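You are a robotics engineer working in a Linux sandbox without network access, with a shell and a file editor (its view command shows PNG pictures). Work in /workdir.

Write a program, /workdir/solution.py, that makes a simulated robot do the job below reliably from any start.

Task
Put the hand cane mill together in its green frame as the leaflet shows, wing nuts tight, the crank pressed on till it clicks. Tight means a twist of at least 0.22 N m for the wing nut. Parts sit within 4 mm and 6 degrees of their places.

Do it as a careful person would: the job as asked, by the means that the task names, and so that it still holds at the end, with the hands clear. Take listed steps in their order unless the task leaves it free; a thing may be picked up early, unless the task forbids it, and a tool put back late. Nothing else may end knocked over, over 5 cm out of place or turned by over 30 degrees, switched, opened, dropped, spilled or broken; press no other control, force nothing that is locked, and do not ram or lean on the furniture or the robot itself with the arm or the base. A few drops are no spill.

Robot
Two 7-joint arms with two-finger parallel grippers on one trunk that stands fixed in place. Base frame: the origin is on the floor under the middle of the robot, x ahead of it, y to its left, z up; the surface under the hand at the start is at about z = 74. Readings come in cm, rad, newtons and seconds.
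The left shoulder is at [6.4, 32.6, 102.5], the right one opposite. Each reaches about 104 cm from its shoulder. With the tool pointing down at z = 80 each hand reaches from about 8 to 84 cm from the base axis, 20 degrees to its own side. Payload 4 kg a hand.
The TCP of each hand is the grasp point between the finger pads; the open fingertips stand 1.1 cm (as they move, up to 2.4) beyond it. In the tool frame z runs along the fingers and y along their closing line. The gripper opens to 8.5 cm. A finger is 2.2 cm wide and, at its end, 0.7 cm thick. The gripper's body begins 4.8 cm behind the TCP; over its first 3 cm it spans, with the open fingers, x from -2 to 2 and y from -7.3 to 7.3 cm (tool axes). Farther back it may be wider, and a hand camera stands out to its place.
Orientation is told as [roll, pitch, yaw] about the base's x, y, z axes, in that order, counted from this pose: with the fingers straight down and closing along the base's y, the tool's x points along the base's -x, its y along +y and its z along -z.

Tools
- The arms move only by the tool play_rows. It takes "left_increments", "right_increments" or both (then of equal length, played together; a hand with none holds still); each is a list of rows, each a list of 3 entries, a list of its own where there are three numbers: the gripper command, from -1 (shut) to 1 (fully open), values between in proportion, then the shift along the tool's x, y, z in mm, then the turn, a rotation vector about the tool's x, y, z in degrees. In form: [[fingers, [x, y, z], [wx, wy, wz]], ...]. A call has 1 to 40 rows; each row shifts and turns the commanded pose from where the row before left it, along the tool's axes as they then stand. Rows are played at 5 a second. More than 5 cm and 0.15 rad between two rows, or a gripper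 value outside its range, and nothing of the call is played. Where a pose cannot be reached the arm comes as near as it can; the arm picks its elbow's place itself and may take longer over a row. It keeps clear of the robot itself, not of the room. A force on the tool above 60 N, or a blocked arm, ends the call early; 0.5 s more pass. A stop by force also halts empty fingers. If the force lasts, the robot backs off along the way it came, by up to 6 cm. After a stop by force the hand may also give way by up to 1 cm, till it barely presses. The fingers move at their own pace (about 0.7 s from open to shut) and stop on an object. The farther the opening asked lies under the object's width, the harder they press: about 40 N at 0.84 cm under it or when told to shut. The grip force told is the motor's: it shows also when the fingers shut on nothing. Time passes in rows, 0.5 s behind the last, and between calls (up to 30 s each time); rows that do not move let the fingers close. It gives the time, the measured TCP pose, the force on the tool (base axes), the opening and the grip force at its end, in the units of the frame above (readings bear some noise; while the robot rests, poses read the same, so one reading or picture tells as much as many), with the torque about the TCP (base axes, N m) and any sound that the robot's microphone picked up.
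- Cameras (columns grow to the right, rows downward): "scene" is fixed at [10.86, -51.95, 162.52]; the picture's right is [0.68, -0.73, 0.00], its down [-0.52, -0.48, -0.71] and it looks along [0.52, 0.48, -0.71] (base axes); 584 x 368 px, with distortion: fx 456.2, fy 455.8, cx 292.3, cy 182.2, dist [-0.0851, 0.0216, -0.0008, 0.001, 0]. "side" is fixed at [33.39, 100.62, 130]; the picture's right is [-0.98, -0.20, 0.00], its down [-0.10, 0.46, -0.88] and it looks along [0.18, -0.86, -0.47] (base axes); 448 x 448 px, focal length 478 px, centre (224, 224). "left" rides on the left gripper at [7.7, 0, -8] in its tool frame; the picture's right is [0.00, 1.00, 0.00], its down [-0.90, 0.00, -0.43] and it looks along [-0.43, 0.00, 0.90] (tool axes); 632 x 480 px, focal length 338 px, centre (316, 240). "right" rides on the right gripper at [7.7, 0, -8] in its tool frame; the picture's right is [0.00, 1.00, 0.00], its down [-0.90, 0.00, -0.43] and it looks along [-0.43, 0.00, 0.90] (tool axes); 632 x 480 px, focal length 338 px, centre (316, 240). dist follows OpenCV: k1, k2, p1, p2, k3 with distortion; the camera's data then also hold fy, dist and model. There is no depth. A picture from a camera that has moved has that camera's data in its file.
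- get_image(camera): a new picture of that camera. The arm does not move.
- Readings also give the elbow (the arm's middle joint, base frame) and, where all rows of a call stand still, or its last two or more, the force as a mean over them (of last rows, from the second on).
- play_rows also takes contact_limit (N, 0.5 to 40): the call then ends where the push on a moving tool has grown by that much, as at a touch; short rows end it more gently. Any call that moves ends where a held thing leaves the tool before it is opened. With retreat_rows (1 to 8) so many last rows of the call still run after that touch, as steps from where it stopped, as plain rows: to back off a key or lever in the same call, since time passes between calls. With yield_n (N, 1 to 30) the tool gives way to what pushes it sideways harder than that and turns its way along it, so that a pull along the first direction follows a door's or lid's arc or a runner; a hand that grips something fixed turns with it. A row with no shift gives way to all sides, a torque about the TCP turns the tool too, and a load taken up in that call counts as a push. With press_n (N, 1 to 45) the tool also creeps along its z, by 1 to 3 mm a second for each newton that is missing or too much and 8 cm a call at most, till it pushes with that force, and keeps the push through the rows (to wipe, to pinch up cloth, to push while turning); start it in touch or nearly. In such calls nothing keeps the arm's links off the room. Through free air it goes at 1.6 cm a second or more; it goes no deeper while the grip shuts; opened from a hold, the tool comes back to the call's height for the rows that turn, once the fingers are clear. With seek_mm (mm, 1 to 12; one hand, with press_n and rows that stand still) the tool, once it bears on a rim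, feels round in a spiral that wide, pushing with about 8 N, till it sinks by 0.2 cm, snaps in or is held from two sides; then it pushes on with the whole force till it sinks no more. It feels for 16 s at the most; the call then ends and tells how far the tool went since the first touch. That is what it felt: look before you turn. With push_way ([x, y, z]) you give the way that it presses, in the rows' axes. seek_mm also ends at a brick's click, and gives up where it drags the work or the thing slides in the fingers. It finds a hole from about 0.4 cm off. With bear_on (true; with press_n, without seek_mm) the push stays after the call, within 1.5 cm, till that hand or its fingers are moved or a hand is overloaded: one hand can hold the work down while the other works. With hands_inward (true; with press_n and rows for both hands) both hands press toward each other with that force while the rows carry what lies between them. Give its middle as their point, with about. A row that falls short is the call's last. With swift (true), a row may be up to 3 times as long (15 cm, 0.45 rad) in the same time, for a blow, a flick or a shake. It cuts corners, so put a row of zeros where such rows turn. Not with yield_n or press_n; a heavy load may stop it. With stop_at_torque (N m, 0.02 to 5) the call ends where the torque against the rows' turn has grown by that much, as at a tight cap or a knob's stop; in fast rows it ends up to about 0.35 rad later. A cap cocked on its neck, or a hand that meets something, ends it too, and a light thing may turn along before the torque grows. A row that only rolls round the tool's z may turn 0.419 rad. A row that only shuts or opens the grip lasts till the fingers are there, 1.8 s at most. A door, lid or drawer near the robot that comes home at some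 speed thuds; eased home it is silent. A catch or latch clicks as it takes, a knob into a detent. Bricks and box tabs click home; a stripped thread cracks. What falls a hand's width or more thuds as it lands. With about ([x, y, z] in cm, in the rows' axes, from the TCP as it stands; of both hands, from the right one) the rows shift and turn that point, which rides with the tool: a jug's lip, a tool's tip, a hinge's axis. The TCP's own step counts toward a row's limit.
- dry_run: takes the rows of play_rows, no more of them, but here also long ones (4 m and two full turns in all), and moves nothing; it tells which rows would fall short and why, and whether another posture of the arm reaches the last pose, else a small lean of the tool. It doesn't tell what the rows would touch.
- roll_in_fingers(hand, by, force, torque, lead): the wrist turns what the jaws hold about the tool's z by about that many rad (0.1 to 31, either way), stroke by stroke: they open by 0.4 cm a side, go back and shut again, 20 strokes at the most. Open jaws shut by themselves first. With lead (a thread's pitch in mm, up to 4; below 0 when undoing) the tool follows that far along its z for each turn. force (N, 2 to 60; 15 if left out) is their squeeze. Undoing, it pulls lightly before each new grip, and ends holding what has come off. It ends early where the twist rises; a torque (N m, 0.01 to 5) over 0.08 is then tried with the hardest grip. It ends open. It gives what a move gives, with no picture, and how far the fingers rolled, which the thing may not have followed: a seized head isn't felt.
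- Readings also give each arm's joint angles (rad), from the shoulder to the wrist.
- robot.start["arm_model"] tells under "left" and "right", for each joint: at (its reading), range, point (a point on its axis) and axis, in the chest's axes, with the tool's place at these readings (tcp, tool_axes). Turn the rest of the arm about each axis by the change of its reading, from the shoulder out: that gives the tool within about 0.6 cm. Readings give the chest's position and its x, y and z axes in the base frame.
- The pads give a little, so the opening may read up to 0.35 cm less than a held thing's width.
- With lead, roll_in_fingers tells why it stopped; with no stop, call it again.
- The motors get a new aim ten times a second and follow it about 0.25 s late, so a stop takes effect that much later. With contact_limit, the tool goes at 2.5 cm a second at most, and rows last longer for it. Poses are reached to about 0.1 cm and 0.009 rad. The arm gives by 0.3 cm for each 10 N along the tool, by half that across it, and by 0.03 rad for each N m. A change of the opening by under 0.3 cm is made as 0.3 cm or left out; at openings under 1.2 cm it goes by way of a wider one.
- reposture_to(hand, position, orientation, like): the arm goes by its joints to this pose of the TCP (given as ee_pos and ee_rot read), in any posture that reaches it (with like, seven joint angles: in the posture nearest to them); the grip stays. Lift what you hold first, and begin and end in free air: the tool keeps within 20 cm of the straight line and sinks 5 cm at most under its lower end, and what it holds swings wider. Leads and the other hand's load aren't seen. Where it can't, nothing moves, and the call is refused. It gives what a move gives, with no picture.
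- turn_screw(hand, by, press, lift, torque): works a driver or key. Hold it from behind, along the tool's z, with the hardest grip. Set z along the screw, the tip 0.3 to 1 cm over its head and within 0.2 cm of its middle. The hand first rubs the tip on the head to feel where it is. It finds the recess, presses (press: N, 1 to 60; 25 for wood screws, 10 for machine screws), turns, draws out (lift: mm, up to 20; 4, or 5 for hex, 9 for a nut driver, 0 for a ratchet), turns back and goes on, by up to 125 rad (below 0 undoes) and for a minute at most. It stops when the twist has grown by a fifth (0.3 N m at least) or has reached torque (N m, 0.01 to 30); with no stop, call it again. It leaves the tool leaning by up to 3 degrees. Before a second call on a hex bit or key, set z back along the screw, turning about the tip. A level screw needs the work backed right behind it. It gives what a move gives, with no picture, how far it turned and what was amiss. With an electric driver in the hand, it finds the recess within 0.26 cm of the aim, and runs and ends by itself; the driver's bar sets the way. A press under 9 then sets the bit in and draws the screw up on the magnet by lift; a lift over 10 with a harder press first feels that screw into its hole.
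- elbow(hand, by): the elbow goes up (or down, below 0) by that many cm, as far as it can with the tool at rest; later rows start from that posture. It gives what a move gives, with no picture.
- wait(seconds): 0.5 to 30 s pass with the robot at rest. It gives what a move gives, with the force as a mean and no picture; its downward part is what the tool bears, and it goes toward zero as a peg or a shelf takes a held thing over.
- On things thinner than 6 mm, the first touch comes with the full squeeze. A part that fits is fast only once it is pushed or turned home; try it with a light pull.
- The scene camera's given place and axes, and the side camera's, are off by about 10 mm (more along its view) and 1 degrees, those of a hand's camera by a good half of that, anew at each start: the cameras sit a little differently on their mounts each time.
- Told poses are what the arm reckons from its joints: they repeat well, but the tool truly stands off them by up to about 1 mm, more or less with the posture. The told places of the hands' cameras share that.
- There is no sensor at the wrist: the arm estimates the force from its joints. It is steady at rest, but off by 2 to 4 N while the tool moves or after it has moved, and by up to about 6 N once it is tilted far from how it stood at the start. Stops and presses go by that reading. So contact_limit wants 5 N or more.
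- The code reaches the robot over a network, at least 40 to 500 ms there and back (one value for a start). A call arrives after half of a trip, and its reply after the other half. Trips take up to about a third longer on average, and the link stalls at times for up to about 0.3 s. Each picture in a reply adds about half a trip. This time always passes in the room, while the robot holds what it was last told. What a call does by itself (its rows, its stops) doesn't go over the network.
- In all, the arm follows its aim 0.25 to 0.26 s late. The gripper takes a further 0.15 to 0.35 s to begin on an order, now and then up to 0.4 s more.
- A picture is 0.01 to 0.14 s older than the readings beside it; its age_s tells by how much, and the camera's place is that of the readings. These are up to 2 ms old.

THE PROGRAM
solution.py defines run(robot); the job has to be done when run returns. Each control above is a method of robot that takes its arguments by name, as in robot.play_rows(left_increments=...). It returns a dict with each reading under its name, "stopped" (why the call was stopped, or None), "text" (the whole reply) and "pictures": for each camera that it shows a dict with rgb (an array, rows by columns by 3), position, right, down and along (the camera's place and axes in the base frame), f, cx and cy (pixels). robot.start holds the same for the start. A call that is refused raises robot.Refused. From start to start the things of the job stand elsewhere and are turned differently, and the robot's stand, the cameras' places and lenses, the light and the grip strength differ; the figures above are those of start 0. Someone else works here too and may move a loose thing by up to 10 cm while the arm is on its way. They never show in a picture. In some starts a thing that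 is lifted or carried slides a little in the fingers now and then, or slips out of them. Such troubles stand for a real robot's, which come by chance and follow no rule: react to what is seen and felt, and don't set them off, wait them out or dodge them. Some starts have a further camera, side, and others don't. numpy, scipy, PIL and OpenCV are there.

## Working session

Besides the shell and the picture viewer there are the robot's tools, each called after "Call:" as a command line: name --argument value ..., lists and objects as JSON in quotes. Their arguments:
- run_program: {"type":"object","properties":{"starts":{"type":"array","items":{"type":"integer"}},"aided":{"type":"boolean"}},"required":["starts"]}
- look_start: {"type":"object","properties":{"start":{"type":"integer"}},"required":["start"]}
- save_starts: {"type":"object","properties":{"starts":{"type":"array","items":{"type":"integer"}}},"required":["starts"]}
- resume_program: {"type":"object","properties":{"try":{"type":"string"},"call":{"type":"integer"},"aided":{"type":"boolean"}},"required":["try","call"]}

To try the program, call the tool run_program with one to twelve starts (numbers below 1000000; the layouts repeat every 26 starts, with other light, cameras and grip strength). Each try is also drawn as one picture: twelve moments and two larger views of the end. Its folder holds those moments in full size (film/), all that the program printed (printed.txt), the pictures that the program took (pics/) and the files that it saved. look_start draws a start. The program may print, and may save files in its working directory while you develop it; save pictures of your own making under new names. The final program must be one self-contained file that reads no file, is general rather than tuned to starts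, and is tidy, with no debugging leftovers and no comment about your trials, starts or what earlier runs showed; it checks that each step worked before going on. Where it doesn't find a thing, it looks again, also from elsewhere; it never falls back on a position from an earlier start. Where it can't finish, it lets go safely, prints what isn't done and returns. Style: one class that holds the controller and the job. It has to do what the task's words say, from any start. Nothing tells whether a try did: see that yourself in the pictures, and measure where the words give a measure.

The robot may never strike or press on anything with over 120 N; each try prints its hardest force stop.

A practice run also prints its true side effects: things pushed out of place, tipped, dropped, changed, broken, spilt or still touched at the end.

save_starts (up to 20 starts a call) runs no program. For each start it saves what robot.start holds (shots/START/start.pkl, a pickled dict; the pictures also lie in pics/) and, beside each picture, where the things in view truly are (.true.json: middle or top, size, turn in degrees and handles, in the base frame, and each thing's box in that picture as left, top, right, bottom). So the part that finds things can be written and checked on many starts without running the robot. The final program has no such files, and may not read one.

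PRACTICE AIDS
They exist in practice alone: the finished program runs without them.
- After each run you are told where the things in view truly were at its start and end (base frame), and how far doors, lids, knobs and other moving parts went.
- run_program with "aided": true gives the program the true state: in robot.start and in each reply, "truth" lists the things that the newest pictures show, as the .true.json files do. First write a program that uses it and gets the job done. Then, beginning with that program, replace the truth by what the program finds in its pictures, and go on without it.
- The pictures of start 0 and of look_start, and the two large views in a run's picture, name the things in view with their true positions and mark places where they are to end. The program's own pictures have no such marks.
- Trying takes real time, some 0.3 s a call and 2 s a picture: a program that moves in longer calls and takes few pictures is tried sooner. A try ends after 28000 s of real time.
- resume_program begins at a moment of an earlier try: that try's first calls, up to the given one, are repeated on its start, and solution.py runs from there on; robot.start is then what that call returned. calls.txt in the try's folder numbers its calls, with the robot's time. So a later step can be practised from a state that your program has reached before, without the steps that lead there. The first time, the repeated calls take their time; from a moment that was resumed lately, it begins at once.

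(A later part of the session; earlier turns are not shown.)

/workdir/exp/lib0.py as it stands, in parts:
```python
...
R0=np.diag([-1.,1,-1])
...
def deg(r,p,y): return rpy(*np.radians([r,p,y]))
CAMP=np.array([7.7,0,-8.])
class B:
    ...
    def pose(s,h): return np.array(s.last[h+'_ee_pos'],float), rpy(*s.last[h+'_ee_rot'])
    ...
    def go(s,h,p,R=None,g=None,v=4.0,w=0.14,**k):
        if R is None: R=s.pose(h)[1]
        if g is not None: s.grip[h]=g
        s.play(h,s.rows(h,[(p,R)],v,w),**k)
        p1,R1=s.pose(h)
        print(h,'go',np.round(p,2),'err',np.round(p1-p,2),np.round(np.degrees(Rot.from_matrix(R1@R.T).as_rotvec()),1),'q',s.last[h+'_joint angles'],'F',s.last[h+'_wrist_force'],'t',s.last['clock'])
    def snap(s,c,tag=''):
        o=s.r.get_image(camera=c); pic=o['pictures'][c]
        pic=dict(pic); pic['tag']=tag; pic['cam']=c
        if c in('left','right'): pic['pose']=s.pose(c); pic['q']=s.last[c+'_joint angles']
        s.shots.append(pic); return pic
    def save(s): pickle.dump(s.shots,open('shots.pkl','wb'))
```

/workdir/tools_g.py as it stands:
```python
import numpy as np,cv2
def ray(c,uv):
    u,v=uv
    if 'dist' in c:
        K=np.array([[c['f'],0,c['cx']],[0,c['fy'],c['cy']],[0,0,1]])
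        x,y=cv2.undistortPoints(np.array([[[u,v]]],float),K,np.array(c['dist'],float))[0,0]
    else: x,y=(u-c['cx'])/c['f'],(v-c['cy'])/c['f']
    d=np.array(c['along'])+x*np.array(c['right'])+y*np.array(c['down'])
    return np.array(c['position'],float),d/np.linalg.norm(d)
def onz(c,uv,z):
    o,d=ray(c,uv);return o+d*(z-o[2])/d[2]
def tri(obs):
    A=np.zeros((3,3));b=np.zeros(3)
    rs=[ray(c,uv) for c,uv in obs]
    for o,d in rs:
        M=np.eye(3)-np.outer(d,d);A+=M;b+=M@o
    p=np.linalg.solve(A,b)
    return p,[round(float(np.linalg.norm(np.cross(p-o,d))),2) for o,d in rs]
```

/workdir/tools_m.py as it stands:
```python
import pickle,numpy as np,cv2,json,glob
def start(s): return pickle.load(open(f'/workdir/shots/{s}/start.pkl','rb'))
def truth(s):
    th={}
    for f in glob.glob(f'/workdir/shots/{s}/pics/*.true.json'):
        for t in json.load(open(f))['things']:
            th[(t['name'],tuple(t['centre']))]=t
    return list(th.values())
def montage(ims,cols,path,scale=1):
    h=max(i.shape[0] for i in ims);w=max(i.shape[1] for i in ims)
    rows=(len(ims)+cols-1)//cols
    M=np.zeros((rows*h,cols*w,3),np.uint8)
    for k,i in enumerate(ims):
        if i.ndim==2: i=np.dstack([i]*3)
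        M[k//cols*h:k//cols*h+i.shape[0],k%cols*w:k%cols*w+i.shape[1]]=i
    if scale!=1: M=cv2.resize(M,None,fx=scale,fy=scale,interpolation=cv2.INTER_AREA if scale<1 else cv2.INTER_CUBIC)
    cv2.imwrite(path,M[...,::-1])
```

```bash
cd /workdir; cat >> exp/lib0.py <<'E'
CAMR=np.array([[0,1,0],[-0.902,0,-0.4318],[-0.4318,0,0.902]]).T
def view(target,dist,az,el,roll=0,off=0):
    """camera looks toward azimuth az, el degrees below level; 'down' of picture is up/forward"""
    a,e=np.radians([az,el])
    al=np.array([np.cos(e)*np.cos(a),np.cos(e)*np.sin(a),-np.sin(e)])
    rt=np.array([-np.sin(a),np.cos(a),0]); dn=np.cross(al,rt)
    C=np.array([rt,dn,al]).T@Rot.from_euler('z',roll,degrees=True).as_matrix()
    pos=np.array(target,float)-al*dist
    C=C@Rot.from_euler('x',-off,degrees=True).as_matrix()
    R=C@CAMR.T
    return pos-R@CAMP,R
E
cat > exp/e2.py <<'E'
def plan():
    F=[65,10,82]
    L=lambda y,z:[87+(z-74)*0.39,y,z]
    left=[(F,26,0,65),(F,24,0,90),(F,24,-30,60),(F,24,-60,50),(F,24,-90,50),(F,24,-90,70),(F,22,-120,50),(F,26,-140,55),(F,22,-90,90),(F,24,-45,80),(F,24,0,45),(F,24,-40,40),(F,26,0,65),
          (L(20,97),18,0,35),(L(20,89),19,0,35),(L(22,80),17,0,45),(L(14,80),17,0,45),(L(14,90),19,0,35),(F,35,0,65)]
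    right=[(F,26,0,65),(F,24,0,90),(F,24,30,60),(F,24,60,50),(F,24,90,50),(F,24,90,70),(F,22,110,50),(F,24,75,35),(F,22,90,90),(F,24,45,80),(F,24,0,45),(F,24,40,40),(F,26,0,65),
          (L(3,89),20,10,40),(L(3,80),17,10,45),(L(-7,80),17,10,45),(F,35,0,65)]
    return left,right
def run(robot):
    b=B(robot)
    left,right=plan()
    b.go('right',[42,-35,112],deg(0,0,0))
    for v in left:
        p,R=view(*v); b.go('left',p,R); b.snap('left',v)
    b.go('left',[42,42,112],deg(0,0,0))
    for v in right:
        p,R=view(*v); b.go('right',p,R); b.snap('right',v)
    b.save()
E
python3 - <<'E'
exec(open('exp/lib0.py').read()); exec(open('exp/kin.py').read()); exec(open('exp/e2.py').read())
from tools_m import *
np.set_printoptions(precision=2,suppress=True,linewidth=150)
st=start(0)
for h,vs in zip(('left','right'),plan()):
    k=Kin(st['arm_model'][h],st['chest position'],st['chest axes']); q=k.at
    for v in vs:
        p,R=view(*v); q,e=k.ik(p,R,q); print(h,v,p,p+R@CAMP,R[:,2],q,round(e,3))
E
```

```text
left ([65, 10, 82], 26, 0, 65) [61.63 10.   97.49] [ 54.01  10.   105.56] [-0.01  0.   -1.  ] [ 3.05 -1.07  1.75  0.96  1.05  1.73  2.25] 0.035
left ([65, 10, 82], 24, 0, 90) [68.49 10.   95.46] [ 65.  10. 106.] [-0.43  0.   -0.9 ] [ 3.05 -1.39  2.34  0.03  0.78  2.04  2.97] 0.844
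left ([65, 10, 82], 24, -30, 60) [61.79 11.85 95.4 ] [ 54.61  16.   102.78] [ 0.07 -0.04 -1.  ] [ 3.01 -0.89  2.1   1.17  0.76  1.38  2.87] 0.0
left ([65, 10, 82], 24, -60, 50) [62.01 15.18 94.55] [ 57.29  23.36 100.39] [ 0.12 -0.22 -0.97] [ 2.77 -1.37  1.18  1.38  1.44  1.73  3.05] 0.06
left ([65, 10, 82], 24, -90, 50) [65.   15.98 94.55] [ 65.    25.43 100.39] [ 0.   -0.25 -0.97] [ 2.89 -1.47  0.99  1.08  1.58  1.94  3.05] 0.744
left ([65, 10, 82], 24, -90, 70) [65.   11.32 95.84] [ 65.    18.21 104.55] [-0.   0.1 -1. ] [ 3.05 -1.28  1.35  0.82  1.57  2.    3.05] 0.907
left ([65, 10, 82], 22, -120, 50) [67.35 14.06 93.02] [72.07 22.25 98.85] [-0.12 -0.22 -0.97] [ 3.04 -1.42  1.07  0.71  1.59  1.97  3.05] 1.44
left ([65, 10, 82], 26, -140, 55) [69.6  13.86 96.67] [ 76.42  19.59 103.3 ] [-0.13 -0.11 -0.99] [ 3.05 -1.28  1.25  0.27  1.62  2.03  3.05] 2.235
left ([65, 10, 82], 22, -90, 90) [65.    6.51 93.46] [ 65.  10. 104.] [-0.    0.43 -0.9 ] [ 3.05 -1.27  1.73  0.67  1.57  2.04  3.05] 1.084
left ([65, 10, 82], 24, -45, 80) [65.78  9.22 95.86] [ 62.05  12.95 105.64] [-0.19  0.19 -0.96] [ 3.05 -1.24  1.68  0.35  1.41  2.04  3.05] 0.693
left ([65, 10, 82], 24, 0, 45) [57.95 10.   93.99] [48.03 10.   98.97] [ 0.33  0.   -0.94] [ 2.89 -1.09  1.54  1.62  1.43  1.52  1.75] 0.0
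left ([65, 10, 82], 24, -40, 40) [58.82 15.18 93.33] [50.92 21.82 97.43] [ 0.32 -0.27 -0.91] [ 2.58 -1.25  1.34  1.77  1.44  1.36  2.56] 0.0
left ([65, 10, 82], 26, 0, 65) [61.63 10.   97.49] [ 54.01  10.   105.56] [-0.01  0.   -1.  ] [ 3.05 -1.13  1.61  0.96  1.17  1.79  2.22] 0.028
left ([95.97, 20, 97], 18, 0, 35) [ 91.86  20.   104.14] [ 81.23  20.   107.32] [ 0.49  0.   -0.87] [ 3.05 -1.21  2.14  0.03  1.08  1.43  3.02] 0.661
left ([92.85, 20, 89], 19, 0, 35) [87.92 20.   96.71] [77.29 20.   99.9 ] [ 0.49  0.   -0.87] [ 3.05 -1.18  2.01  0.54  1.22  1.23  2.68] 0.102
left ([89.34, 22, 80], 17, 0, 45) [87.24 22.   87.04] [77.32 22.   92.02] [ 0.33  0.   -0.94] [ 3.05 -1.35  1.91  0.32  1.28  1.35  2.83] 0.243
left ([89.34, 14, 80], 17, 0, 45) [87.24 14.   87.04] [77.32 14.   92.02] [ 0.33  0.   -0.94] [ 3.05 -1.35  1.8   0.47  1.43  1.38  2.63] 0.679
left ([93.24, 14, 90], 19, 0, 35) [88.31 14.   97.71] [ 77.68  14.   100.9 ] [ 0.49  0.   -0.87] [ 3.05 -1.24  1.72  0.42  1.54  1.36  2.65] 0.447
left ([65, 10, 82], 35, 0, 65) [ 57.83  10.   105.64] [ 50.21  10.   113.72] [-0.01  0.   -1.  ] [ 3.05 -1.    1.56  0.92  1.1   1.92  2.19] 0.042
right ([65, 10, 82], 26, 0, 65) [61.63 10.   97.49] [ 54.01  10.   105.56] [-0.01  0.   -1.  ] [ 0.61  1.32  0.35  0.03 -0.39  2.04  2.41] 0.266
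right ([65, 10, 82], 24, 0, 90) [68.49 10.   95.46] [ 65.  10. 106.] [-0.43  0.   -0.9 ] [ 0.21  2.2   0.41  0.03 -1.25  2.04  0.54] 1.603
right ([65, 10, 82], 24, 30, 60) [61.79  8.15 95.4 ] [ 54.61   4.   102.78] [ 0.07  0.04 -1.  ] [ 0.85  1.07  0.96  0.55 -0.82  1.64 -3.02] 0.0
right ([65, 10, 82], 24, 60, 50) [62.01  4.82 94.55] [ 57.29  -3.36 100.39] [ 0.12  0.22 -0.97] [ 0.89  0.89  0.86  1.03 -0.83  1.3  -2.23] 0.0
right ([65, 10, 82], 24, 90, 50) [65.    4.02 94.55] [ 65.    -5.43 100.39] [ 0.    0.25 -0.97] [ 0.66  1.    0.71  0.69 -0.82  1.52 -1.8 ] 0.0
right ([65, 10, 82], 24, 90, 70) [65.    8.68 95.84] [ 65.     1.79 104.55] [-0.  -0.1 -1. ] [ 0.55  1.18  1.96  0.03 -1.97  1.85 -2.37] 0.264
right ([65, 10, 82], 22, 110, 50) [66.6   5.59 93.02] [69.84 -3.29 98.85] [-0.09  0.23 -0.97] [ 0.52  1.28  1.85  0.09 -2.08  1.85 -1.73] 0.0
right ([65, 10, 82], 24, 75, 35) [62.66  1.28 92.58] [59.91 -8.99 95.77] [ 0.13  0.47 -0.87] [ 0.93  1.4   1.9   1.33 -2.03  1.98 -1.59] 0.0
right ([65, 10, 82], 22, 90, 90) [65.   13.49 93.46] [ 65.  10. 104.] [-0.   -0.43 -0.9 ] [ 0.45  0.99  2.26  0.03 -2.2   1.73 -2.71] 0.707
right ([65, 10, 82], 24, 45, 80) [65.78 10.78 95.86] [ 62.05   7.05 105.64] [-0.19 -0.19 -0.96] [ 0.38  0.96  2.28  0.03 -2.38  1.72 -3.05] 0.699
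right ([65, 10, 82], 24, 0, 45) [57.95 10.   93.99] [48.03 10.   98.97] [ 0.33  0.   -0.94] [ 1.27  1.38  2.    1.11 -1.55  1.7  -3.05] 0.195
right ([65, 10, 82], 24, 40, 40) [58.82  4.82 93.33] [50.92 -1.82 97.43] [ 0.32  0.27 -0.91] [ 1.24  1.35  1.91  1.48 -1.73  1.68 -2.22] 0.0
right ([65, 10, 82], 26, 0, 65) [61.63 10.   97.49] [ 54.01  10.   105.56] [-0.01  0.   -1.  ] [ 0.73  1.2   1.66  0.14 -1.61  1.93 -3.05] 0.729
right ([92.85, 3, 89], 20, 10, 40) [87.92  2.13 97.75] [ 77.76   0.34 101.86] [ 0.41  0.07 -0.91] [ 0.38  1.19  2.16  0.03 -1.98  1.32 -3.05] 0.371
right ([89.34, 3, 80], 17, 10, 45) [87.27  2.64 87.04] [77.5   0.91 92.02] [ 0.33  0.06 -0.94] [ 0.38  1.31  2.21  0.03 -2.02  1.28 -3.05] 0.371
right ([89.34, -7, 80], 17, 10, 45) [87.27 -7.36 87.04] [77.5  -9.09 92.02] [ 0.33  0.06 -0.94] [ 0.32  1.36  2.17  0.03 -2.09  1.36 -3.05] 0.186
right ([65, 10, 82], 35, 0, 65) [ 57.83  10.   105.64] [ 50.21  10.   113.72] [-0.01  0.   -1.  ] [ 0.69  1.07  1.86  0.03 -1.88  2.02 -3.05] 0.721
```

```bash
cd /workdir; cat > exp/kin.py <<'E'
def rz(a):
    a=np.asarray(a,float);c,s_=np.cos(a),np.sin(a);o=np.zeros_like(a)
    return np.stack([np.stack([c,-s_,o],-1),np.stack([s_,c,o],-1),np.stack([o,o,o+1],-1)],-2)
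def ry(a):
    a=np.asarray(a,float);c,s_=np.cos(a),np.sin(a);o=np.zeros_like(a)
    return np.stack([np.stack([c,o,s_],-1),np.stack([o,o+1,o],-1),np.stack([-s_,o,c],-1)],-2)
def wrap(a): return (np.asarray(a)+np.pi)%(2*np.pi)-np.pi
class Kin:
    def __init__(s,model,chest,axes):
        A=np.array(axes,float).T; c=np.array(chest,float)
        s.at=np.array(model['at']); s.lim=np.array(model['range'])
        s.pt=np.array(model['point'])@A.T+c
        ax=np.array(model['axis'])@A.T; s.ax=ax/np.linalg.norm(ax,axis=1)[:,None]
        s.tcp=A@np.array(model['tcp'])+c
        s.R=Rot.from_matrix(A@np.array(model['tool_axes']).T).as_matrix()
        p,R,P,X=s.fk(np.zeros(7))
        s.sg=np.sign(X[0,2]); s.S=np.r_[P[0,:2],P[1,2]]; s.l1=P[3,2]-P[1,2]; s.l2=P[5,2]-P[3,2]; s.l3=p[2]-P[5,2]; s.Rz=R
    def fk(s,q):
        R=np.eye(3);t=np.zeros(3);P=[];X=[]
        Rs=Rot.from_rotvec(s.ax*(np.array(q)-s.at)[:,None]).as_matrix()
        for i in range(7):
            P.append(R@s.pt[i]+t);X.append(R@s.ax[i])
            t=t+R@(s.pt[i]-Rs[i]@s.pt[i]);R=R@Rs[i]
        return R@s.tcp+t,R@s.R,np.array(P),np.array(X)
    def ik(s,p,R,q,it=60):
        q=np.array(q,float)
        for _ in range(it):
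            p0,R0_,P,X=s.fk(q)
            e=np.r_[(p-p0)/30,Rot.from_matrix(R@R0_.T).as_rotvec()]
            if np.abs(e).max()<1e-4: break
            J=np.r_[np.cross(X,p0-P).T/30,X.T]
            dq=J.T@np.linalg.solve(J@J.T+1e-3*np.eye(6),e)
            q=np.clip(q+dq*min(1,0.3/np.abs(dq).max()),s.lim[:,0],s.lim[:,1])
        return q,np.abs(e).max()
    def postures(s,p,R,sw=np.radians(np.arange(-80,81,10))):
        W=np.array(p)-s.l3*R[:,2]; d=W-s.S; L=np.linalg.norm(d); d=d/L
        if L>s.l1+s.l2-0.2 or L<15: return None
        a=(s.l1**2-s.l2**2+L*L)/(2*L); r=np.sqrt(s.l1**2-a*a)
        up=np.array([0,0,1.])-d*d[2]; up/=np.linalg.norm(up); sd=np.cross(d,up)*s.sg
        E=s.S+a*d+r*(np.cos(sw)[:,None]*up+np.sin(sw)[:,None]*sd)
        u=(E-s.S)/s.l1; f=(W-E)/s.l2
        a1=np.arctan2(u[:,1],u[:,0]); q2=np.arccos(u[:,2]); A=rz(a1)@ry(q2)
        f=np.einsum('nji,nj->ni',A,f); a3=np.arctan2(f[:,1],f[:,0]); q4=np.arccos(f[:,2].clip(-1,1)); A=A@rz(a3)@ry(q4)
        M=A.transpose(0,2,1)@R@s.Rz.T; out=[]
        for fl in (1,-1):
            a5=np.arctan2(fl*M[:,1,2],fl*M[:,0,2]); q6=fl*np.arccos(M[:,2,2].clip(-1,1))
            N=(rz(a5)@ry(q6)).transpose(0,2,1)@M; a7=np.arctan2(N[:,1,0],N[:,0,0])
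            out.append(np.stack([s.sg*a1,q2,-s.sg*a3,q4,-s.sg*a5,q6,-s.sg*a7],1))
        return np.concatenate(out),np.r_[sw,sw]
    def best(s,p,R,cur=None):
        o=s.postures(p,R)
        if o is None: return None
        Q,sw=o; m=np.minimum(Q-s.lim[:,0],s.lim[:,1]-Q); m[:,3]=1; m=m.min(1)
        sc=np.minimum(m,0.35)*6-np.abs(sw-0.2)*0.5
        if cur is not None: sc-=0.08*np.abs(Q-cur).sum(1)
        sc[m<0.02]=-99
        k=np.argmax(sc)
        return Q[k] if sc[k]>-99 else None
def goto(b,h,p,R):
    k=b.kin[h]; cur=np.array(b.last[h+'_joint angles']); q=k.best(p,R,cur)
    if q is None: print('unreachable',p); return False
    p0,Rc=b.pose(h); qq=cur; ok=True
    rv=Rot.from_matrix(Rc.T@R).as_rotvec()
    for t in np.linspace(0,1,12)[1:]:
        qq,e=k.ik(p0+(p-p0)*t,Rc@Rot.from_rotvec(rv*t).as_matrix(),qq)
        if e>2e-3: ok=False;break
    if ok: b.go(h,p,R)
    if not ok or np.linalg.norm(b.pose(h)[0]-p)>0.5:
        def hi(p,R):
            for back in range(0,40,2):
                d=k.S-p; d[2]=0; d/=np.linalg.norm(d); pp=p+d*back; pp[2]=max(p[2],106)
                if k.best(pp,R) is not None: return pp
        p0,Rc=b.pose(h); b.go(h,hi(p0,Rc),Rc)
        ph=hi(np.array(p),R); qh=k.ik(ph,R,q)[0]
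        try:
            b.last=b.r.reposture_to(hand=h,position=ph.tolist(),orientation=Rot.from_matrix(R@R0).as_euler('xyz').tolist(),like=qh.tolist())
            print('reposture',np.round(qh,2),b.last[h+'_joint angles'],b.last['clock'],b.last['stopped'])
        except b.r.Refused as e: print('refused',e); return False
        b.go(h,p,R)
    return True
def mk(robot):
    b=B(robot); st=robot.start
    b.kin={h:Kin(st['arm_model'][h],st['chest position'],st['chest axes']) for h in('left','right')}
    return b
E
cat > exp/e2.py <<'E'
def plan():
    F=[65,0,82]
    L=lambda y,z:[85+(z-74)*0.39,y,z]
    fr=[(F,26,0,65),(F,22,0,45),(F,22,0,30),(F,24,-30,60),(F,22,-30,35),(F,22,-60,50),(F,22,-60,30),(F,22,-90,50),(F,22,-90,30),(F,24,-90,70),(F,22,-120,45),(F,22,-135,40),(F,22,-90,82),(F,24,-45,75),(F,21,0,80),(F,26,0,65)]
    left=fr+[(L(10,96),19,-10,25),(L(10,88),19,-10,30),(L(12,80),17,-10,40),(L(4,80),18,-15,40),(F,35,0,65)]
    right=[(a,b,-c,d) for a,b,c,d in fr]+[(L(-6,89),20,10,30),(L(-6,80),18,15,40),(L(-15,80),17,10,40),(F,35,0,65)]
    return left,right
def run(robot):
    b=mk(robot)
    left,right=plan()
    b.go('right',[40,-40,110],deg(0,0,0))
    for v in left:
        p,R=view(*v)
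        if goto(b,'left',p,R): b.snap('left',v)
    goto(b,'left',np.array([40,45,110.]),deg(0,0,-30))
    for v in right:
        p,R=view(*v)
        if goto(b,'right',p,R): b.snap('right',v)
    b.save()
E
python3 - <<'E'
exec(open('exp/lib0.py').read()); exec(open('exp/kin.py').read()); exec(open('exp/e2.py').read())
from tools_m import *
from tools_g import *
np.set_printoptions(precision=2,suppress=True,linewidth=150)
st=start(1)
print(onz(st['pictures']['right'],(333,410),74),onz(st['pictures']['left'],(375,405),74))
for h,vs in zip(('left','right'),plan()):
    k=Kin(st['arm_model'][h],st['chest position'],st['chest axes']); q=k.at
    for v in vs:
        p,R=view(*v); q=k.best(p,R); print(h,v[1:],p,q, None if q is None else (k.fk(q)[0]-p, np.abs(k.fk(q)[1]-R).max().round(3)))
E
```

```text
[ 86.98 -15.29  74.  ] [87.18 26.25 74.  ]
left (26, 0, 65) [61.63  0.   97.49] [ 0.47  0.93 -0.2   0.63  0.16  1.6   2.55] (array([-0.19, -0.04,  0.2 ]), np.float64(0.0))
left (22, 0, 45) [59.37  0.   92.57] [ 0.51  0.68 -0.26  1.36  0.49  0.91  2.19] (array([-0.28,  0.04,  0.19]), np.float64(0.0))
left (22, 0, 30) [56.82  0.   90.75] [ 0.59  0.61 -0.29  1.71  1.07  0.68  1.53] (array([-0.31,  0.12,  0.18]), np.float64(0.0))
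left (24, -30, 60) [61.79  1.85 95.4 ] [ 0.26  0.87 -0.65  0.93 -2.63 -1.39 -0.25] (array([-0.42,  0.3 ,  0.59]), np.float64(0.0))
left (22, -30, 35) [58.6   3.69 91.43] [ 0.28  0.54 -0.32  1.75 -2.69 -0.38 -0.37] (array([-0.31,  0.08,  0.21]), np.float64(0.0))
left (22, -60, 50) [62.65  4.06 93.02] [ 0.27  0.73 -0.25  1.21  0.03  1.01 -2.55] (array([-0.25, -0.04,  0.21]), np.float64(0.0))
left (22, -60, 30) [60.91  7.08 90.75] [ 0.04  0.62 -0.29  1.69 -0.57  0.48 -1.88] (array([-0.29, -0.07,  0.23]), np.float64(0.0))
left (22, -90, 50) [65.    4.69 93.02] [ 0.25  0.87 -0.22  0.94 -0.07  1.26 -1.93] (array([-0.2 , -0.06,  0.21]), np.float64(0.0))
left (22, -90, 30) [65.    8.18 90.75] [ 0.01  0.85 -0.23  1.2  -0.49  1.06 -1.49] (array([-0.19, -0.1 ,  0.23]), np.float64(0.0))
left (24, -90, 70) [65.    1.32 95.84] [ 0.5   1.1  -0.19  0.32  0.25  1.78 -2.12] (array([-0.15, -0.05,  0.2 ]), np.float64(0.0))
left (22, -120, 45) [67.82  4.88 92.57] [ 0.25  1.14 -0.18  0.37 -0.17  1.7  -1.39] (array([-0.12, -0.09,  0.21]), np.float64(0.0))
left (22, -135, 40) [69.62  4.62 92.04] None None
left (22, -90, 82) [65.   -1.86 93.83] None None
left (24, -45, 75) [64.92  0.08 95.9 ] None None
left (21, 0, 80) [66.62  0.   92.91] None None
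left (26, 0, 65) [61.63  0.   97.49] [ 0.47  0.93 -0.2   0.63  0.16  1.6   2.55] (array([-0.19, -0.04,  0.2 ]), np.float64(0.0))
left (19, -10, 25) [ 87.48  11.08 102.74] [ 0.17  0.94 -0.41  0.7  -2.61 -0.89 -0.32] (array([-0.28,  0.08,  0.41]), np.float64(0.0))
left (19, -10, 30) [84.96 10.97 95.25] [ 0.15  0.96 -0.41  0.85 -2.58 -0.82 -0.39] (array([-0.27,  0.07,  0.42]), np.float64(0.0))
left (17, -10, 40) [84.68 12.47 86.83] [ 0.17  1.13 -0.38  0.65 -2.68 -0.98 -0.27] (array([-0.19,  0.05,  0.43]), np.float64(0.0))
left (18, -15, 40) [83.99  4.9  87.47] [ 0.28  1.19 -0.37  0.49 -2.71 -1.07 -0.22] (array([-0.16,  0.06,  0.43]), np.float64(0.0))
left (35, 0, 65) [ 57.83   0.   105.64] [ 0.51  0.82 -0.21  0.58  0.15  1.75  2.52] (array([-0.21, -0.02,  0.19]), np.float64(0.0))
right (26, 0, 65) [61.63  0.   97.49] [ 0.48  0.93 -0.2   0.63  0.16  1.6   2.55] (array([-0.18,  0.03,  0.21]), np.float64(0.0))
right (22, 0, 45) [59.37  0.   92.57] [ 0.51  0.68 -0.26  1.36  0.49  0.91  2.19] (array([-0.27, -0.05,  0.2 ]), np.float64(0.0))
right (22, 0, 30) [56.82  0.   90.75] [ 0.59  0.61 -0.29  1.71  1.07  0.68  1.53] (array([-0.3 , -0.12,  0.2 ]), np.float64(0.0))
right (24, 30, 60) [61.79 -1.85 95.4 ] [ 0.26  0.88 -0.65  0.93 -2.63 -1.39 -0.25] (array([-0.41, -0.3 ,  0.6 ]), np.float64(0.0))
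right (22, 30, 35) [58.6  -3.69 91.43] [ 0.29  0.55 -0.32  1.75 -2.69 -0.38 -0.37] (array([-0.3 , -0.08,  0.22]), np.float64(0.0))
right (22, 60, 50) [62.65 -4.06 93.02] [ 0.27  0.73 -0.25  1.2   0.03  1.01 -2.55] (array([-0.24,  0.04,  0.22]), np.float64(0.0))
right (22, 60, 30) [60.91 -7.08 90.75] [ 0.04  0.62 -0.29  1.69 -0.57  0.48 -1.88] (array([-0.28,  0.07,  0.24]), np.float64(0.0))
right (22, 90, 50) [65.   -4.69 93.02] [ 0.25  0.87 -0.22  0.94 -0.07  1.26 -1.94] (array([-0.19,  0.07,  0.22]), np.float64(0.0))
right (22, 90, 30) [65.   -8.18 90.75] [ 0.01  0.85 -0.23  1.2  -0.49  1.06 -1.49] (array([-0.17,  0.11,  0.24]), np.float64(0.0))
right (24, 90, 70) [65.   -1.32 95.84] [ 0.51  1.1  -0.19  0.32  0.25  1.78 -2.12] (array([-0.14,  0.06,  0.2 ]), np.float64(0.0))
right (22, 120, 45) [67.82 -4.88 92.57] [ 0.25  1.15 -0.18  0.37 -0.17  1.7  -1.4 ] (array([-0.12,  0.1 ,  0.23]), np.float64(0.0))
right (22, 135, 40) [69.62 -4.62 92.04] None None
right (22, 90, 82) [65.    1.86 93.83] None None
right (24, 45, 75) [64.92 -0.08 95.9 ] None None
right (21, 0, 80) [66.62  0.   92.91] None None
right (26, 0, 65) [61.63  0.   97.49] [ 0.48  0.93 -0.2   0.63  0.16  1.6   2.55] (array([-0.18,  0.03,  0.21]), np.float64(0.0))
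right (20, 10, 30) [84.5  -7.12 96.75] [ 0.23  0.98 -0.41  0.76 -2.57 -0.89 -0.43] (array([-0.25, -0.09,  0.43]), np.float64(0.0))
right (18, 15, 40) [83.99 -6.9  87.47] [ 0.25  1.16 -0.38  0.56 -2.71 -1.04 -0.21] (array([-0.16, -0.06,  0.44]), np.float64(0.0))
right (17, 10, 40) [ 84.68 -15.47  86.83] [ 0.11  1.11 -0.39  0.71 -2.69 -0.95 -0.23] (array([-0.19, -0.05,  0.44]), np.float64(0.0))
right (35, 0, 65) [ 57.83   0.   105.64] [ 0.51  0.82 -0.21  0.58  0.15  1.76  2.52] (array([-0.2 ,  0.01,  0.19]), np.float64(0.0))
```

```bash
cd /workdir; python3 -c "
from tools_m import *
from tools_g import *
P=start(3)['pictures']
print(tri([(P['right'],(533,392)),(P['left'],(236,406))]))
"; cat exp/lib0.py exp/kin.py exp/e2.py > solution.py
```

```text
(array([66.95492779,  6.07432135, 91.17155459]), [0.54, 0.54])
```

```bash
cd /workdir; python3 - <<'E'
import re
s=open('exp/e2.py').read()
s=s.replace("fr=[(F,26,0,65),(F,22,0,45),(F,22,0,30),(F,24,-30,60),(F,22,-30,35),(F,22,-60,50),(F,22,-60,30),(F,22,-90,50),(F,22,-90,30),(F,24,-90,70),(F,22,-120,45),(F,22,-135,40),(F,22,-90,82),(F,24,-45,75),(F,21,0,80),(F,26,0,65)]",
"fr=[(F,26,0,65),(F,25,0,45),(F,25,0,30),(F,24,0,15),(F,27,-30,20),(F,27,-30,35),(F,24,-30,60),(F,24,-60,55),(F,27,-60,35),(F,28,-90,25),(F,25,-90,50),(F,24,-90,70),(F,26,-115,42),(F,27,-115,30),(F,25,-90,60),(F,23,0,74),(F,26,0,65)]")
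s=s.replace("L=lambda y,z:[85+","L=lambda y,z:[86+").replace("(L(10,96),19,-10,25),(L(10,88),19,-10,30),(L(12,80),17,-10,40),(L(4,80),18,-15,40)","(F,30,0,60),(L(20,96),19,-10,25),(L(20,88),19,-10,30),(L(22,80),16,-10,40),(L(14,80),16,-15,40),(L(14,90),19,-15,40)")
s=s.replace("[(L(-6,89),20,10,30),(L(-6,80),18,15,40),(L(-15,80),17,10,40),(F,35,0,65)]","[(F,30,0,60),(L(2,89),20,20,30),(L(3,80),17,20,40),(L(-8,80),16,10,40),(L(-8,90),19,10,40),(F,35,0,65)]")
open('exp/e2.py','w').write(s)
E
cat exp/lib0.py exp/kin.py exp/e2.py > solution.py
```

```text
(no output)
```

Call:
run_program --starts '[1]'

```text
start 1: the program ran to its end; ended at 104 s after 82 calls; force stops 0; side effects: none; picture: runs/005_start1/film.png
truly, at the start (base frame, cm): juice pan middle [71.9, 26.9, 75.6], turned -82.0 degrees; pulp strainer middle [68.1, 41.8, 75.4], turned 3.0 degrees; short roller middle [58.6, 22.8, 77.6], turned -163.0 degrees; long roller middle [51.1, 19.1, 77.6], turned -163.0 degrees; tall bearing block middle [50.8, -50.6, 76.3], turned 76.0 degrees; short bearing block middle [55.3, -16.9, 75.6], turned 37.0 degrees; tall bearing block middle [50.0, -3.6, 76.3], turned 103.0 degrees; short bearing block middle [49.4, -16.9, 75.6], turned -110.0 degrees; gear guard middle [79.1, -46.2, 79.5], turned 135.0 degrees; top bridge middle [88.0, -22.7, 75.3], turned 165.0 degrees; feed chute middle [57.5, -25.8, 75.0], turned -24.0 degrees; wing nut middle [41.1, -8.5, 74.6], turned -21.0 degrees; wing nut middle [67.7, -16.6, 74.6], turned 115.0 degrees; mill crank middle [61.2, -41.3, 75.2], turned -5.0 degrees; roller rest middle [54.8, 20.8, 75.9], turned -73.0 degrees
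truly, at the end (base frame, cm): juice pan middle [71.9, 26.9, 75.6], turned -82.0 degrees; pulp strainer middle [68.1, 41.8, 75.4], turned 3.0 degrees; short roller middle [58.6, 22.8, 77.6], turned -163.0 degrees; long roller middle [51.1, 19.1, 77.6], turned -163.0 degrees; tall bearing block middle [50.8, -50.6, 76.3], turned 76.0 degrees; short bearing block middle [55.3, -16.9, 75.6], turned 37.0 degrees; tall bearing block middle [50.0, -3.6, 76.3], turned 103.0 degrees; short bearing block middle [49.4, -16.9, 75.6], turned -110.0 degrees; gear guard middle [79.1, -46.2, 79.5], turned 135.0 degrees; top bridge middle [88.0, -22.7, 75.3], turned 165.0 degrees; feed chute middle [57.5, -25.8, 75.0], turned -24.0 degrees; wing nut middle [41.1, -8.5, 74.6], turned -21.0 degrees; wing nut middle [67.7, -16.6, 74.6], turned 115.0 degrees; mill crank middle [61.2, -41.3, 75.2], turned -5.0 degrees; roller rest middle [54.8, 20.8, 75.9], turned -73.0 degrees; leaflet middle [95.9, 5.8, 87.3], turned -91.0 degrees
9, 1.984, 1.698, 0.784, 0.733] F [-1.6, -0.5, -0.8] t 66.7
right go [52.64 -7.14 90.91] err [-0.08  0.04 -0.06] [ 0.3 -0.  -0.2] q [0.068, 0.496, -0.564, 2.232, 2.529, 0.386, 0.719] F [-1.6, -0.1, 0.4] t 68.9
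right go [55.06 -5.74 94.3 ] err [0.06 0.01 0.02] [ 0.1 -0.4  0.1] q [0.946, 0.445, 0.618, 1.873, 2.436, -0.459, 0.654] F [-1.7, 0.8, 0.3] t 71.8
right go [61.79 -1.85 95.4 ] err [ 0.03 -0.01 -0.06] [-0.3  0.3 -0.1] q [0.773, 0.869, 0.682, 0.929, 2.618, -1.415, 0.284] F [-0.8, 1.9, 1.1] t 74.3
right go [62.57 -4.21 95.03] err [-0.03  0.02  0.  ] [ 0.4 -0.   0.1] q [0.667, 0.782, 0.539, 1.082, 2.625, -1.26, 0.899] F [-0.6, 1.6, 0.9] t 76.4
right go [59.26 -9.94 94.3 ] err [-0.04 -0.05  0.08] [-0.1 -0.2  0.1] q [0.401, 0.52, 0.283, 1.665, 2.354, -0.778, 1.395] F [-1.2, 2.0, 0.7] t 78.4
right go [ 65.   -14.35  92.54] err [ 0.05 -0.09 -0.03] [-0.1  0.2 -0. ] q [0.012, 0.833, 0.061, 1.211, 2.36, -1.246, 1.916] F [-0.1, 2.4, 1.7] t 80.5
right go [65.   -6.62 95.32] err [ 0.04  0.03 -0.01] [ 0.1 -0.2 -0.4] q [0.419, 0.827, 0.278, 0.939, 2.681, -1.351, 1.422] F [-1.7, 1.7, 0.5] t 82.8
right go [65.   -1.32 95.84] err [-0.07  0.   -0.08] [-0.1  0.2  0. ] q [0.618, 1.103, 0.583, 0.335, 2.709, -1.798, 1.159] F [0.6, 1.1, 0.1] t 84.8
right go [68.87 -8.29 94.94] err [0.11 0.02 0.08] [-0.1 -0.1  0.4] q [0.253, 1.136, 0.328, 0.328, 2.461, -1.794, 1.799] F [-0.2, 2.5, 0.8] t 87.3
unreachable [ 70.28633463 -11.33658119  93.25286468]
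right go [65.   -4.21 96.27] err [-0.03 -0.    0.  ] [ 0.4 -0.1 -0.3] q [0.592, 0.927, 0.553, 0.728, 2.627, -1.545, 1.332] F [-1.2, -0.3, 1.4] t 89.6
unreachable [64.92156018  0.         94.93874406]
right go [61.63  0.   97.49] err [ 0.05 -0.03 -0.07] [-0.3 -0.  -0.2] q [0.759, 0.984, 0.845, 0.646, 2.466, -1.691, -0.293] F [-1.4, 0.2, 0.9] t 93.4
right go [ 58.29   0.   100.6 ] err [-0.02 -0.03  0.08] [0.1 0.2 0.3] q [0.909, 0.826, 0.866, 0.911, 2.564, -1.539, -0.258] F [-0.6, 1.5, -2.2] t 95.2
right go [85.79 -0.2  96.75] err [-0.04 -0.03  0.04] [ 0.1  0.1 -0.1] q [0.553, 1.124, 0.771, 0.487, 2.374, -1.054, 0.145] F [-1.7, -0.6, 1.2] t 97.9
unreachable [85.79905541  2.0751718  86.82611631]
right go [86.43 -8.34 86.18] err [ 0.08  0.09 -0.  ] [ 0.3 -0.3  0.1] q [0.445, 1.279, 0.812, 0.386, 2.367, -1.157, 0.009] F [-0.7, -0.6, 0.0] t 100.0
unreachable [88.06825032 -8.73559203 98.11169153]
right go [ 57.83   0.   105.64] err [0.05 0.15 0.06] [-0.3 -0.  -0.2] q [0.784, 0.878, 0.85, 0.579, 2.501, -1.841, -0.349] F [-0.2, 0.8, -0.5] t 103.2
```

```bash
cd /workdir; grep -E "repost|refus|STOP|unreach" runs/005_start1/printed.txt; python3 -c "
from tools_m import *
S=pickle.load(open('runs/005_start1/shots.pkl','rb'))
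for i,s in enumerate(S): print(i,s['cam'],s['tag'])
montage([s['rgb'][::-1,::-1] for s in S if s['tag'][0][0]>80],3,'tmp/a.png',1)
"
```

```text
unreachable [70.28633463 11.33658119 93.25286468]
unreachable [64.92156018  0.         94.93874406]
unreachable [88.14823615 15.09638482 98.11169153]
unreachable [ 70.28633463 -11.33658119  93.25286468]
unreachable [64.92156018  0.         94.93874406]
unreachable [85.79905541  2.0751718  86.82611631]
unreachable [88.06825032 -8.73559203 98.11169153]
0 left ([65, 0, 82], 26, 0, 65)
1 left ([65, 0, 82], 25, 0, 45)
2 left ([65, 0, 82], 25, 0, 30)
3 left ([65, 0, 82], 24, 0, 15)
4 left ([65, 0, 82], 27, -30, 20)
5 left ([65, 0, 82], 27, -30, 35)
6 left ([65, 0, 82], 24, -30, 60)
7 left ([65, 0, 82], 24, -60, 55)
8 left ([65, 0, 82], 27, -60, 35)
9 left ([65, 0, 82], 28, -90, 25)
10 left ([65, 0, 82], 25, -90, 50)
11 left ([65, 0, 82], 24, -90, 70)
12 left ([65, 0, 82], 26, -115, 42)
13 left ([65, 0, 82], 25, -90, 60)
14 left ([65, 0, 82], 26, 0, 65)
15 left ([65, 0, 82], 30, 0, 60)
16 left ([94.58, 20, 96], 19, -10, 25)
17 left ([91.46, 20, 88], 19, -10, 30)
18 left ([88.34, 22, 80], 16, -10, 40)
19 left ([88.34, 14, 80], 16, -15, 40)
20 left ([65, 0, 82], 35, 0, 65)
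21 right ([65, 0, 82], 26, 0, 65)
22 right ([65, 0, 82], 25, 0, 45)
23 right ([65, 0, 82], 25, 0, 30)
24 right ([65, 0, 82], 24, 0, 15)
25 right ([65, 0, 82], 27, 30, 20)
26 right ([65, 0, 82], 27, 30, 35)
27 right ([65, 0, 82], 24, 30, 60)
28 right ([65, 0, 82], 24, 60, 55)
29 right ([65, 0, 82], 27, 60, 35)
30 right ([65, 0, 82], 28, 90, 25)
31 right ([65, 0, 82], 25, 90, 50)
32 right ([65, 0, 82], 24, 90, 70)
33 right ([65, 0, 82], 26, 115, 42)
34 right ([65, 0, 82], 25, 90, 60)
35 right ([65, 0, 82], 26, 0, 65)
36 right ([65, 0, 82], 30, 0, 60)
37 right ([91.85, 2, 89], 20, 20, 30)
38 right ([88.34, -8, 80], 16, 10, 40)
39 right ([65, 0, 82], 35, 0, 65)
```

View /workdir/tmp/a.png

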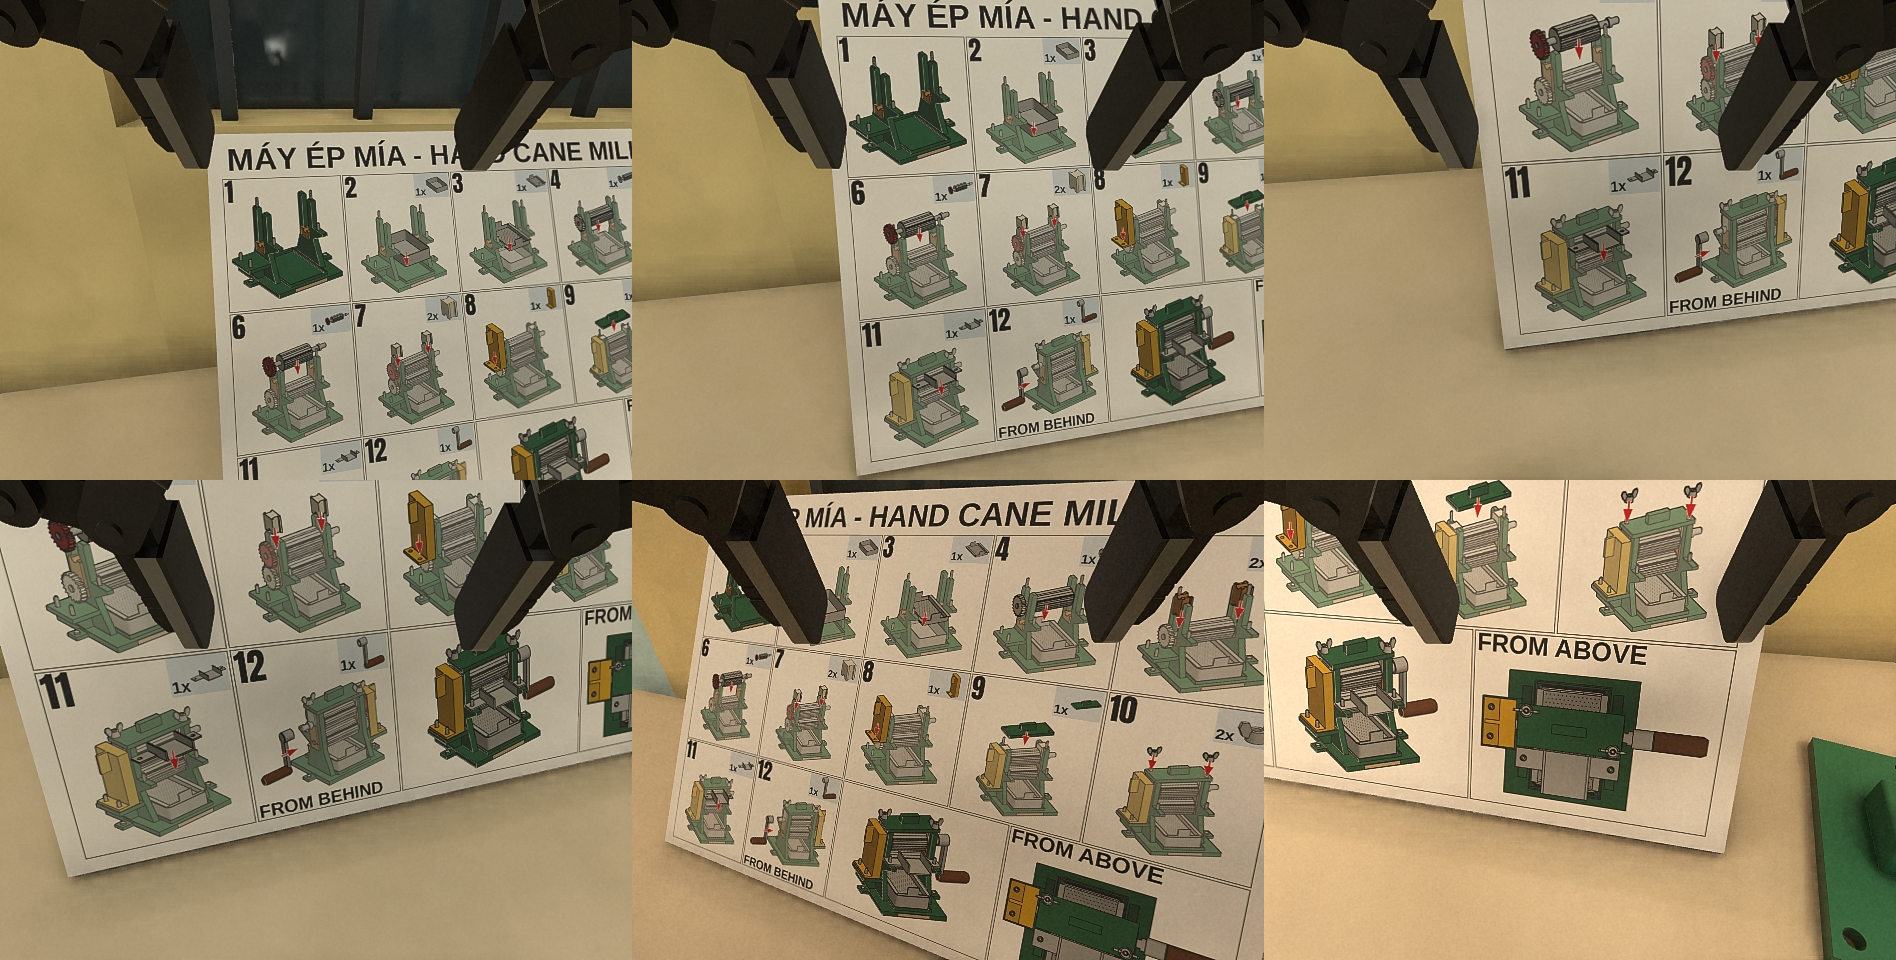

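```bash
cd /workdir; python3 -c "
from tools_m import *
S=pickle.load(open('runs/005_start1/shots.pkl','rb'))
f=lambda i:S[i]['rgb'][::-1,::-1]
up=lambda a,k:cv2.resize(np.ascontiguousarray(a),None,fx=k,fy=k,interpolation=cv2.INTER_CUBIC)
montage([up(f(19)[150:380,60:580],3.2),up(f(38)[130:350,10:480],3.5)],1,'tmp/a.png',1)
montage([f(i) for i in (2,3,4,8,9,12,25,29,30)],3,'tmp/b.png',1)
"
```

```text
(no output)
```

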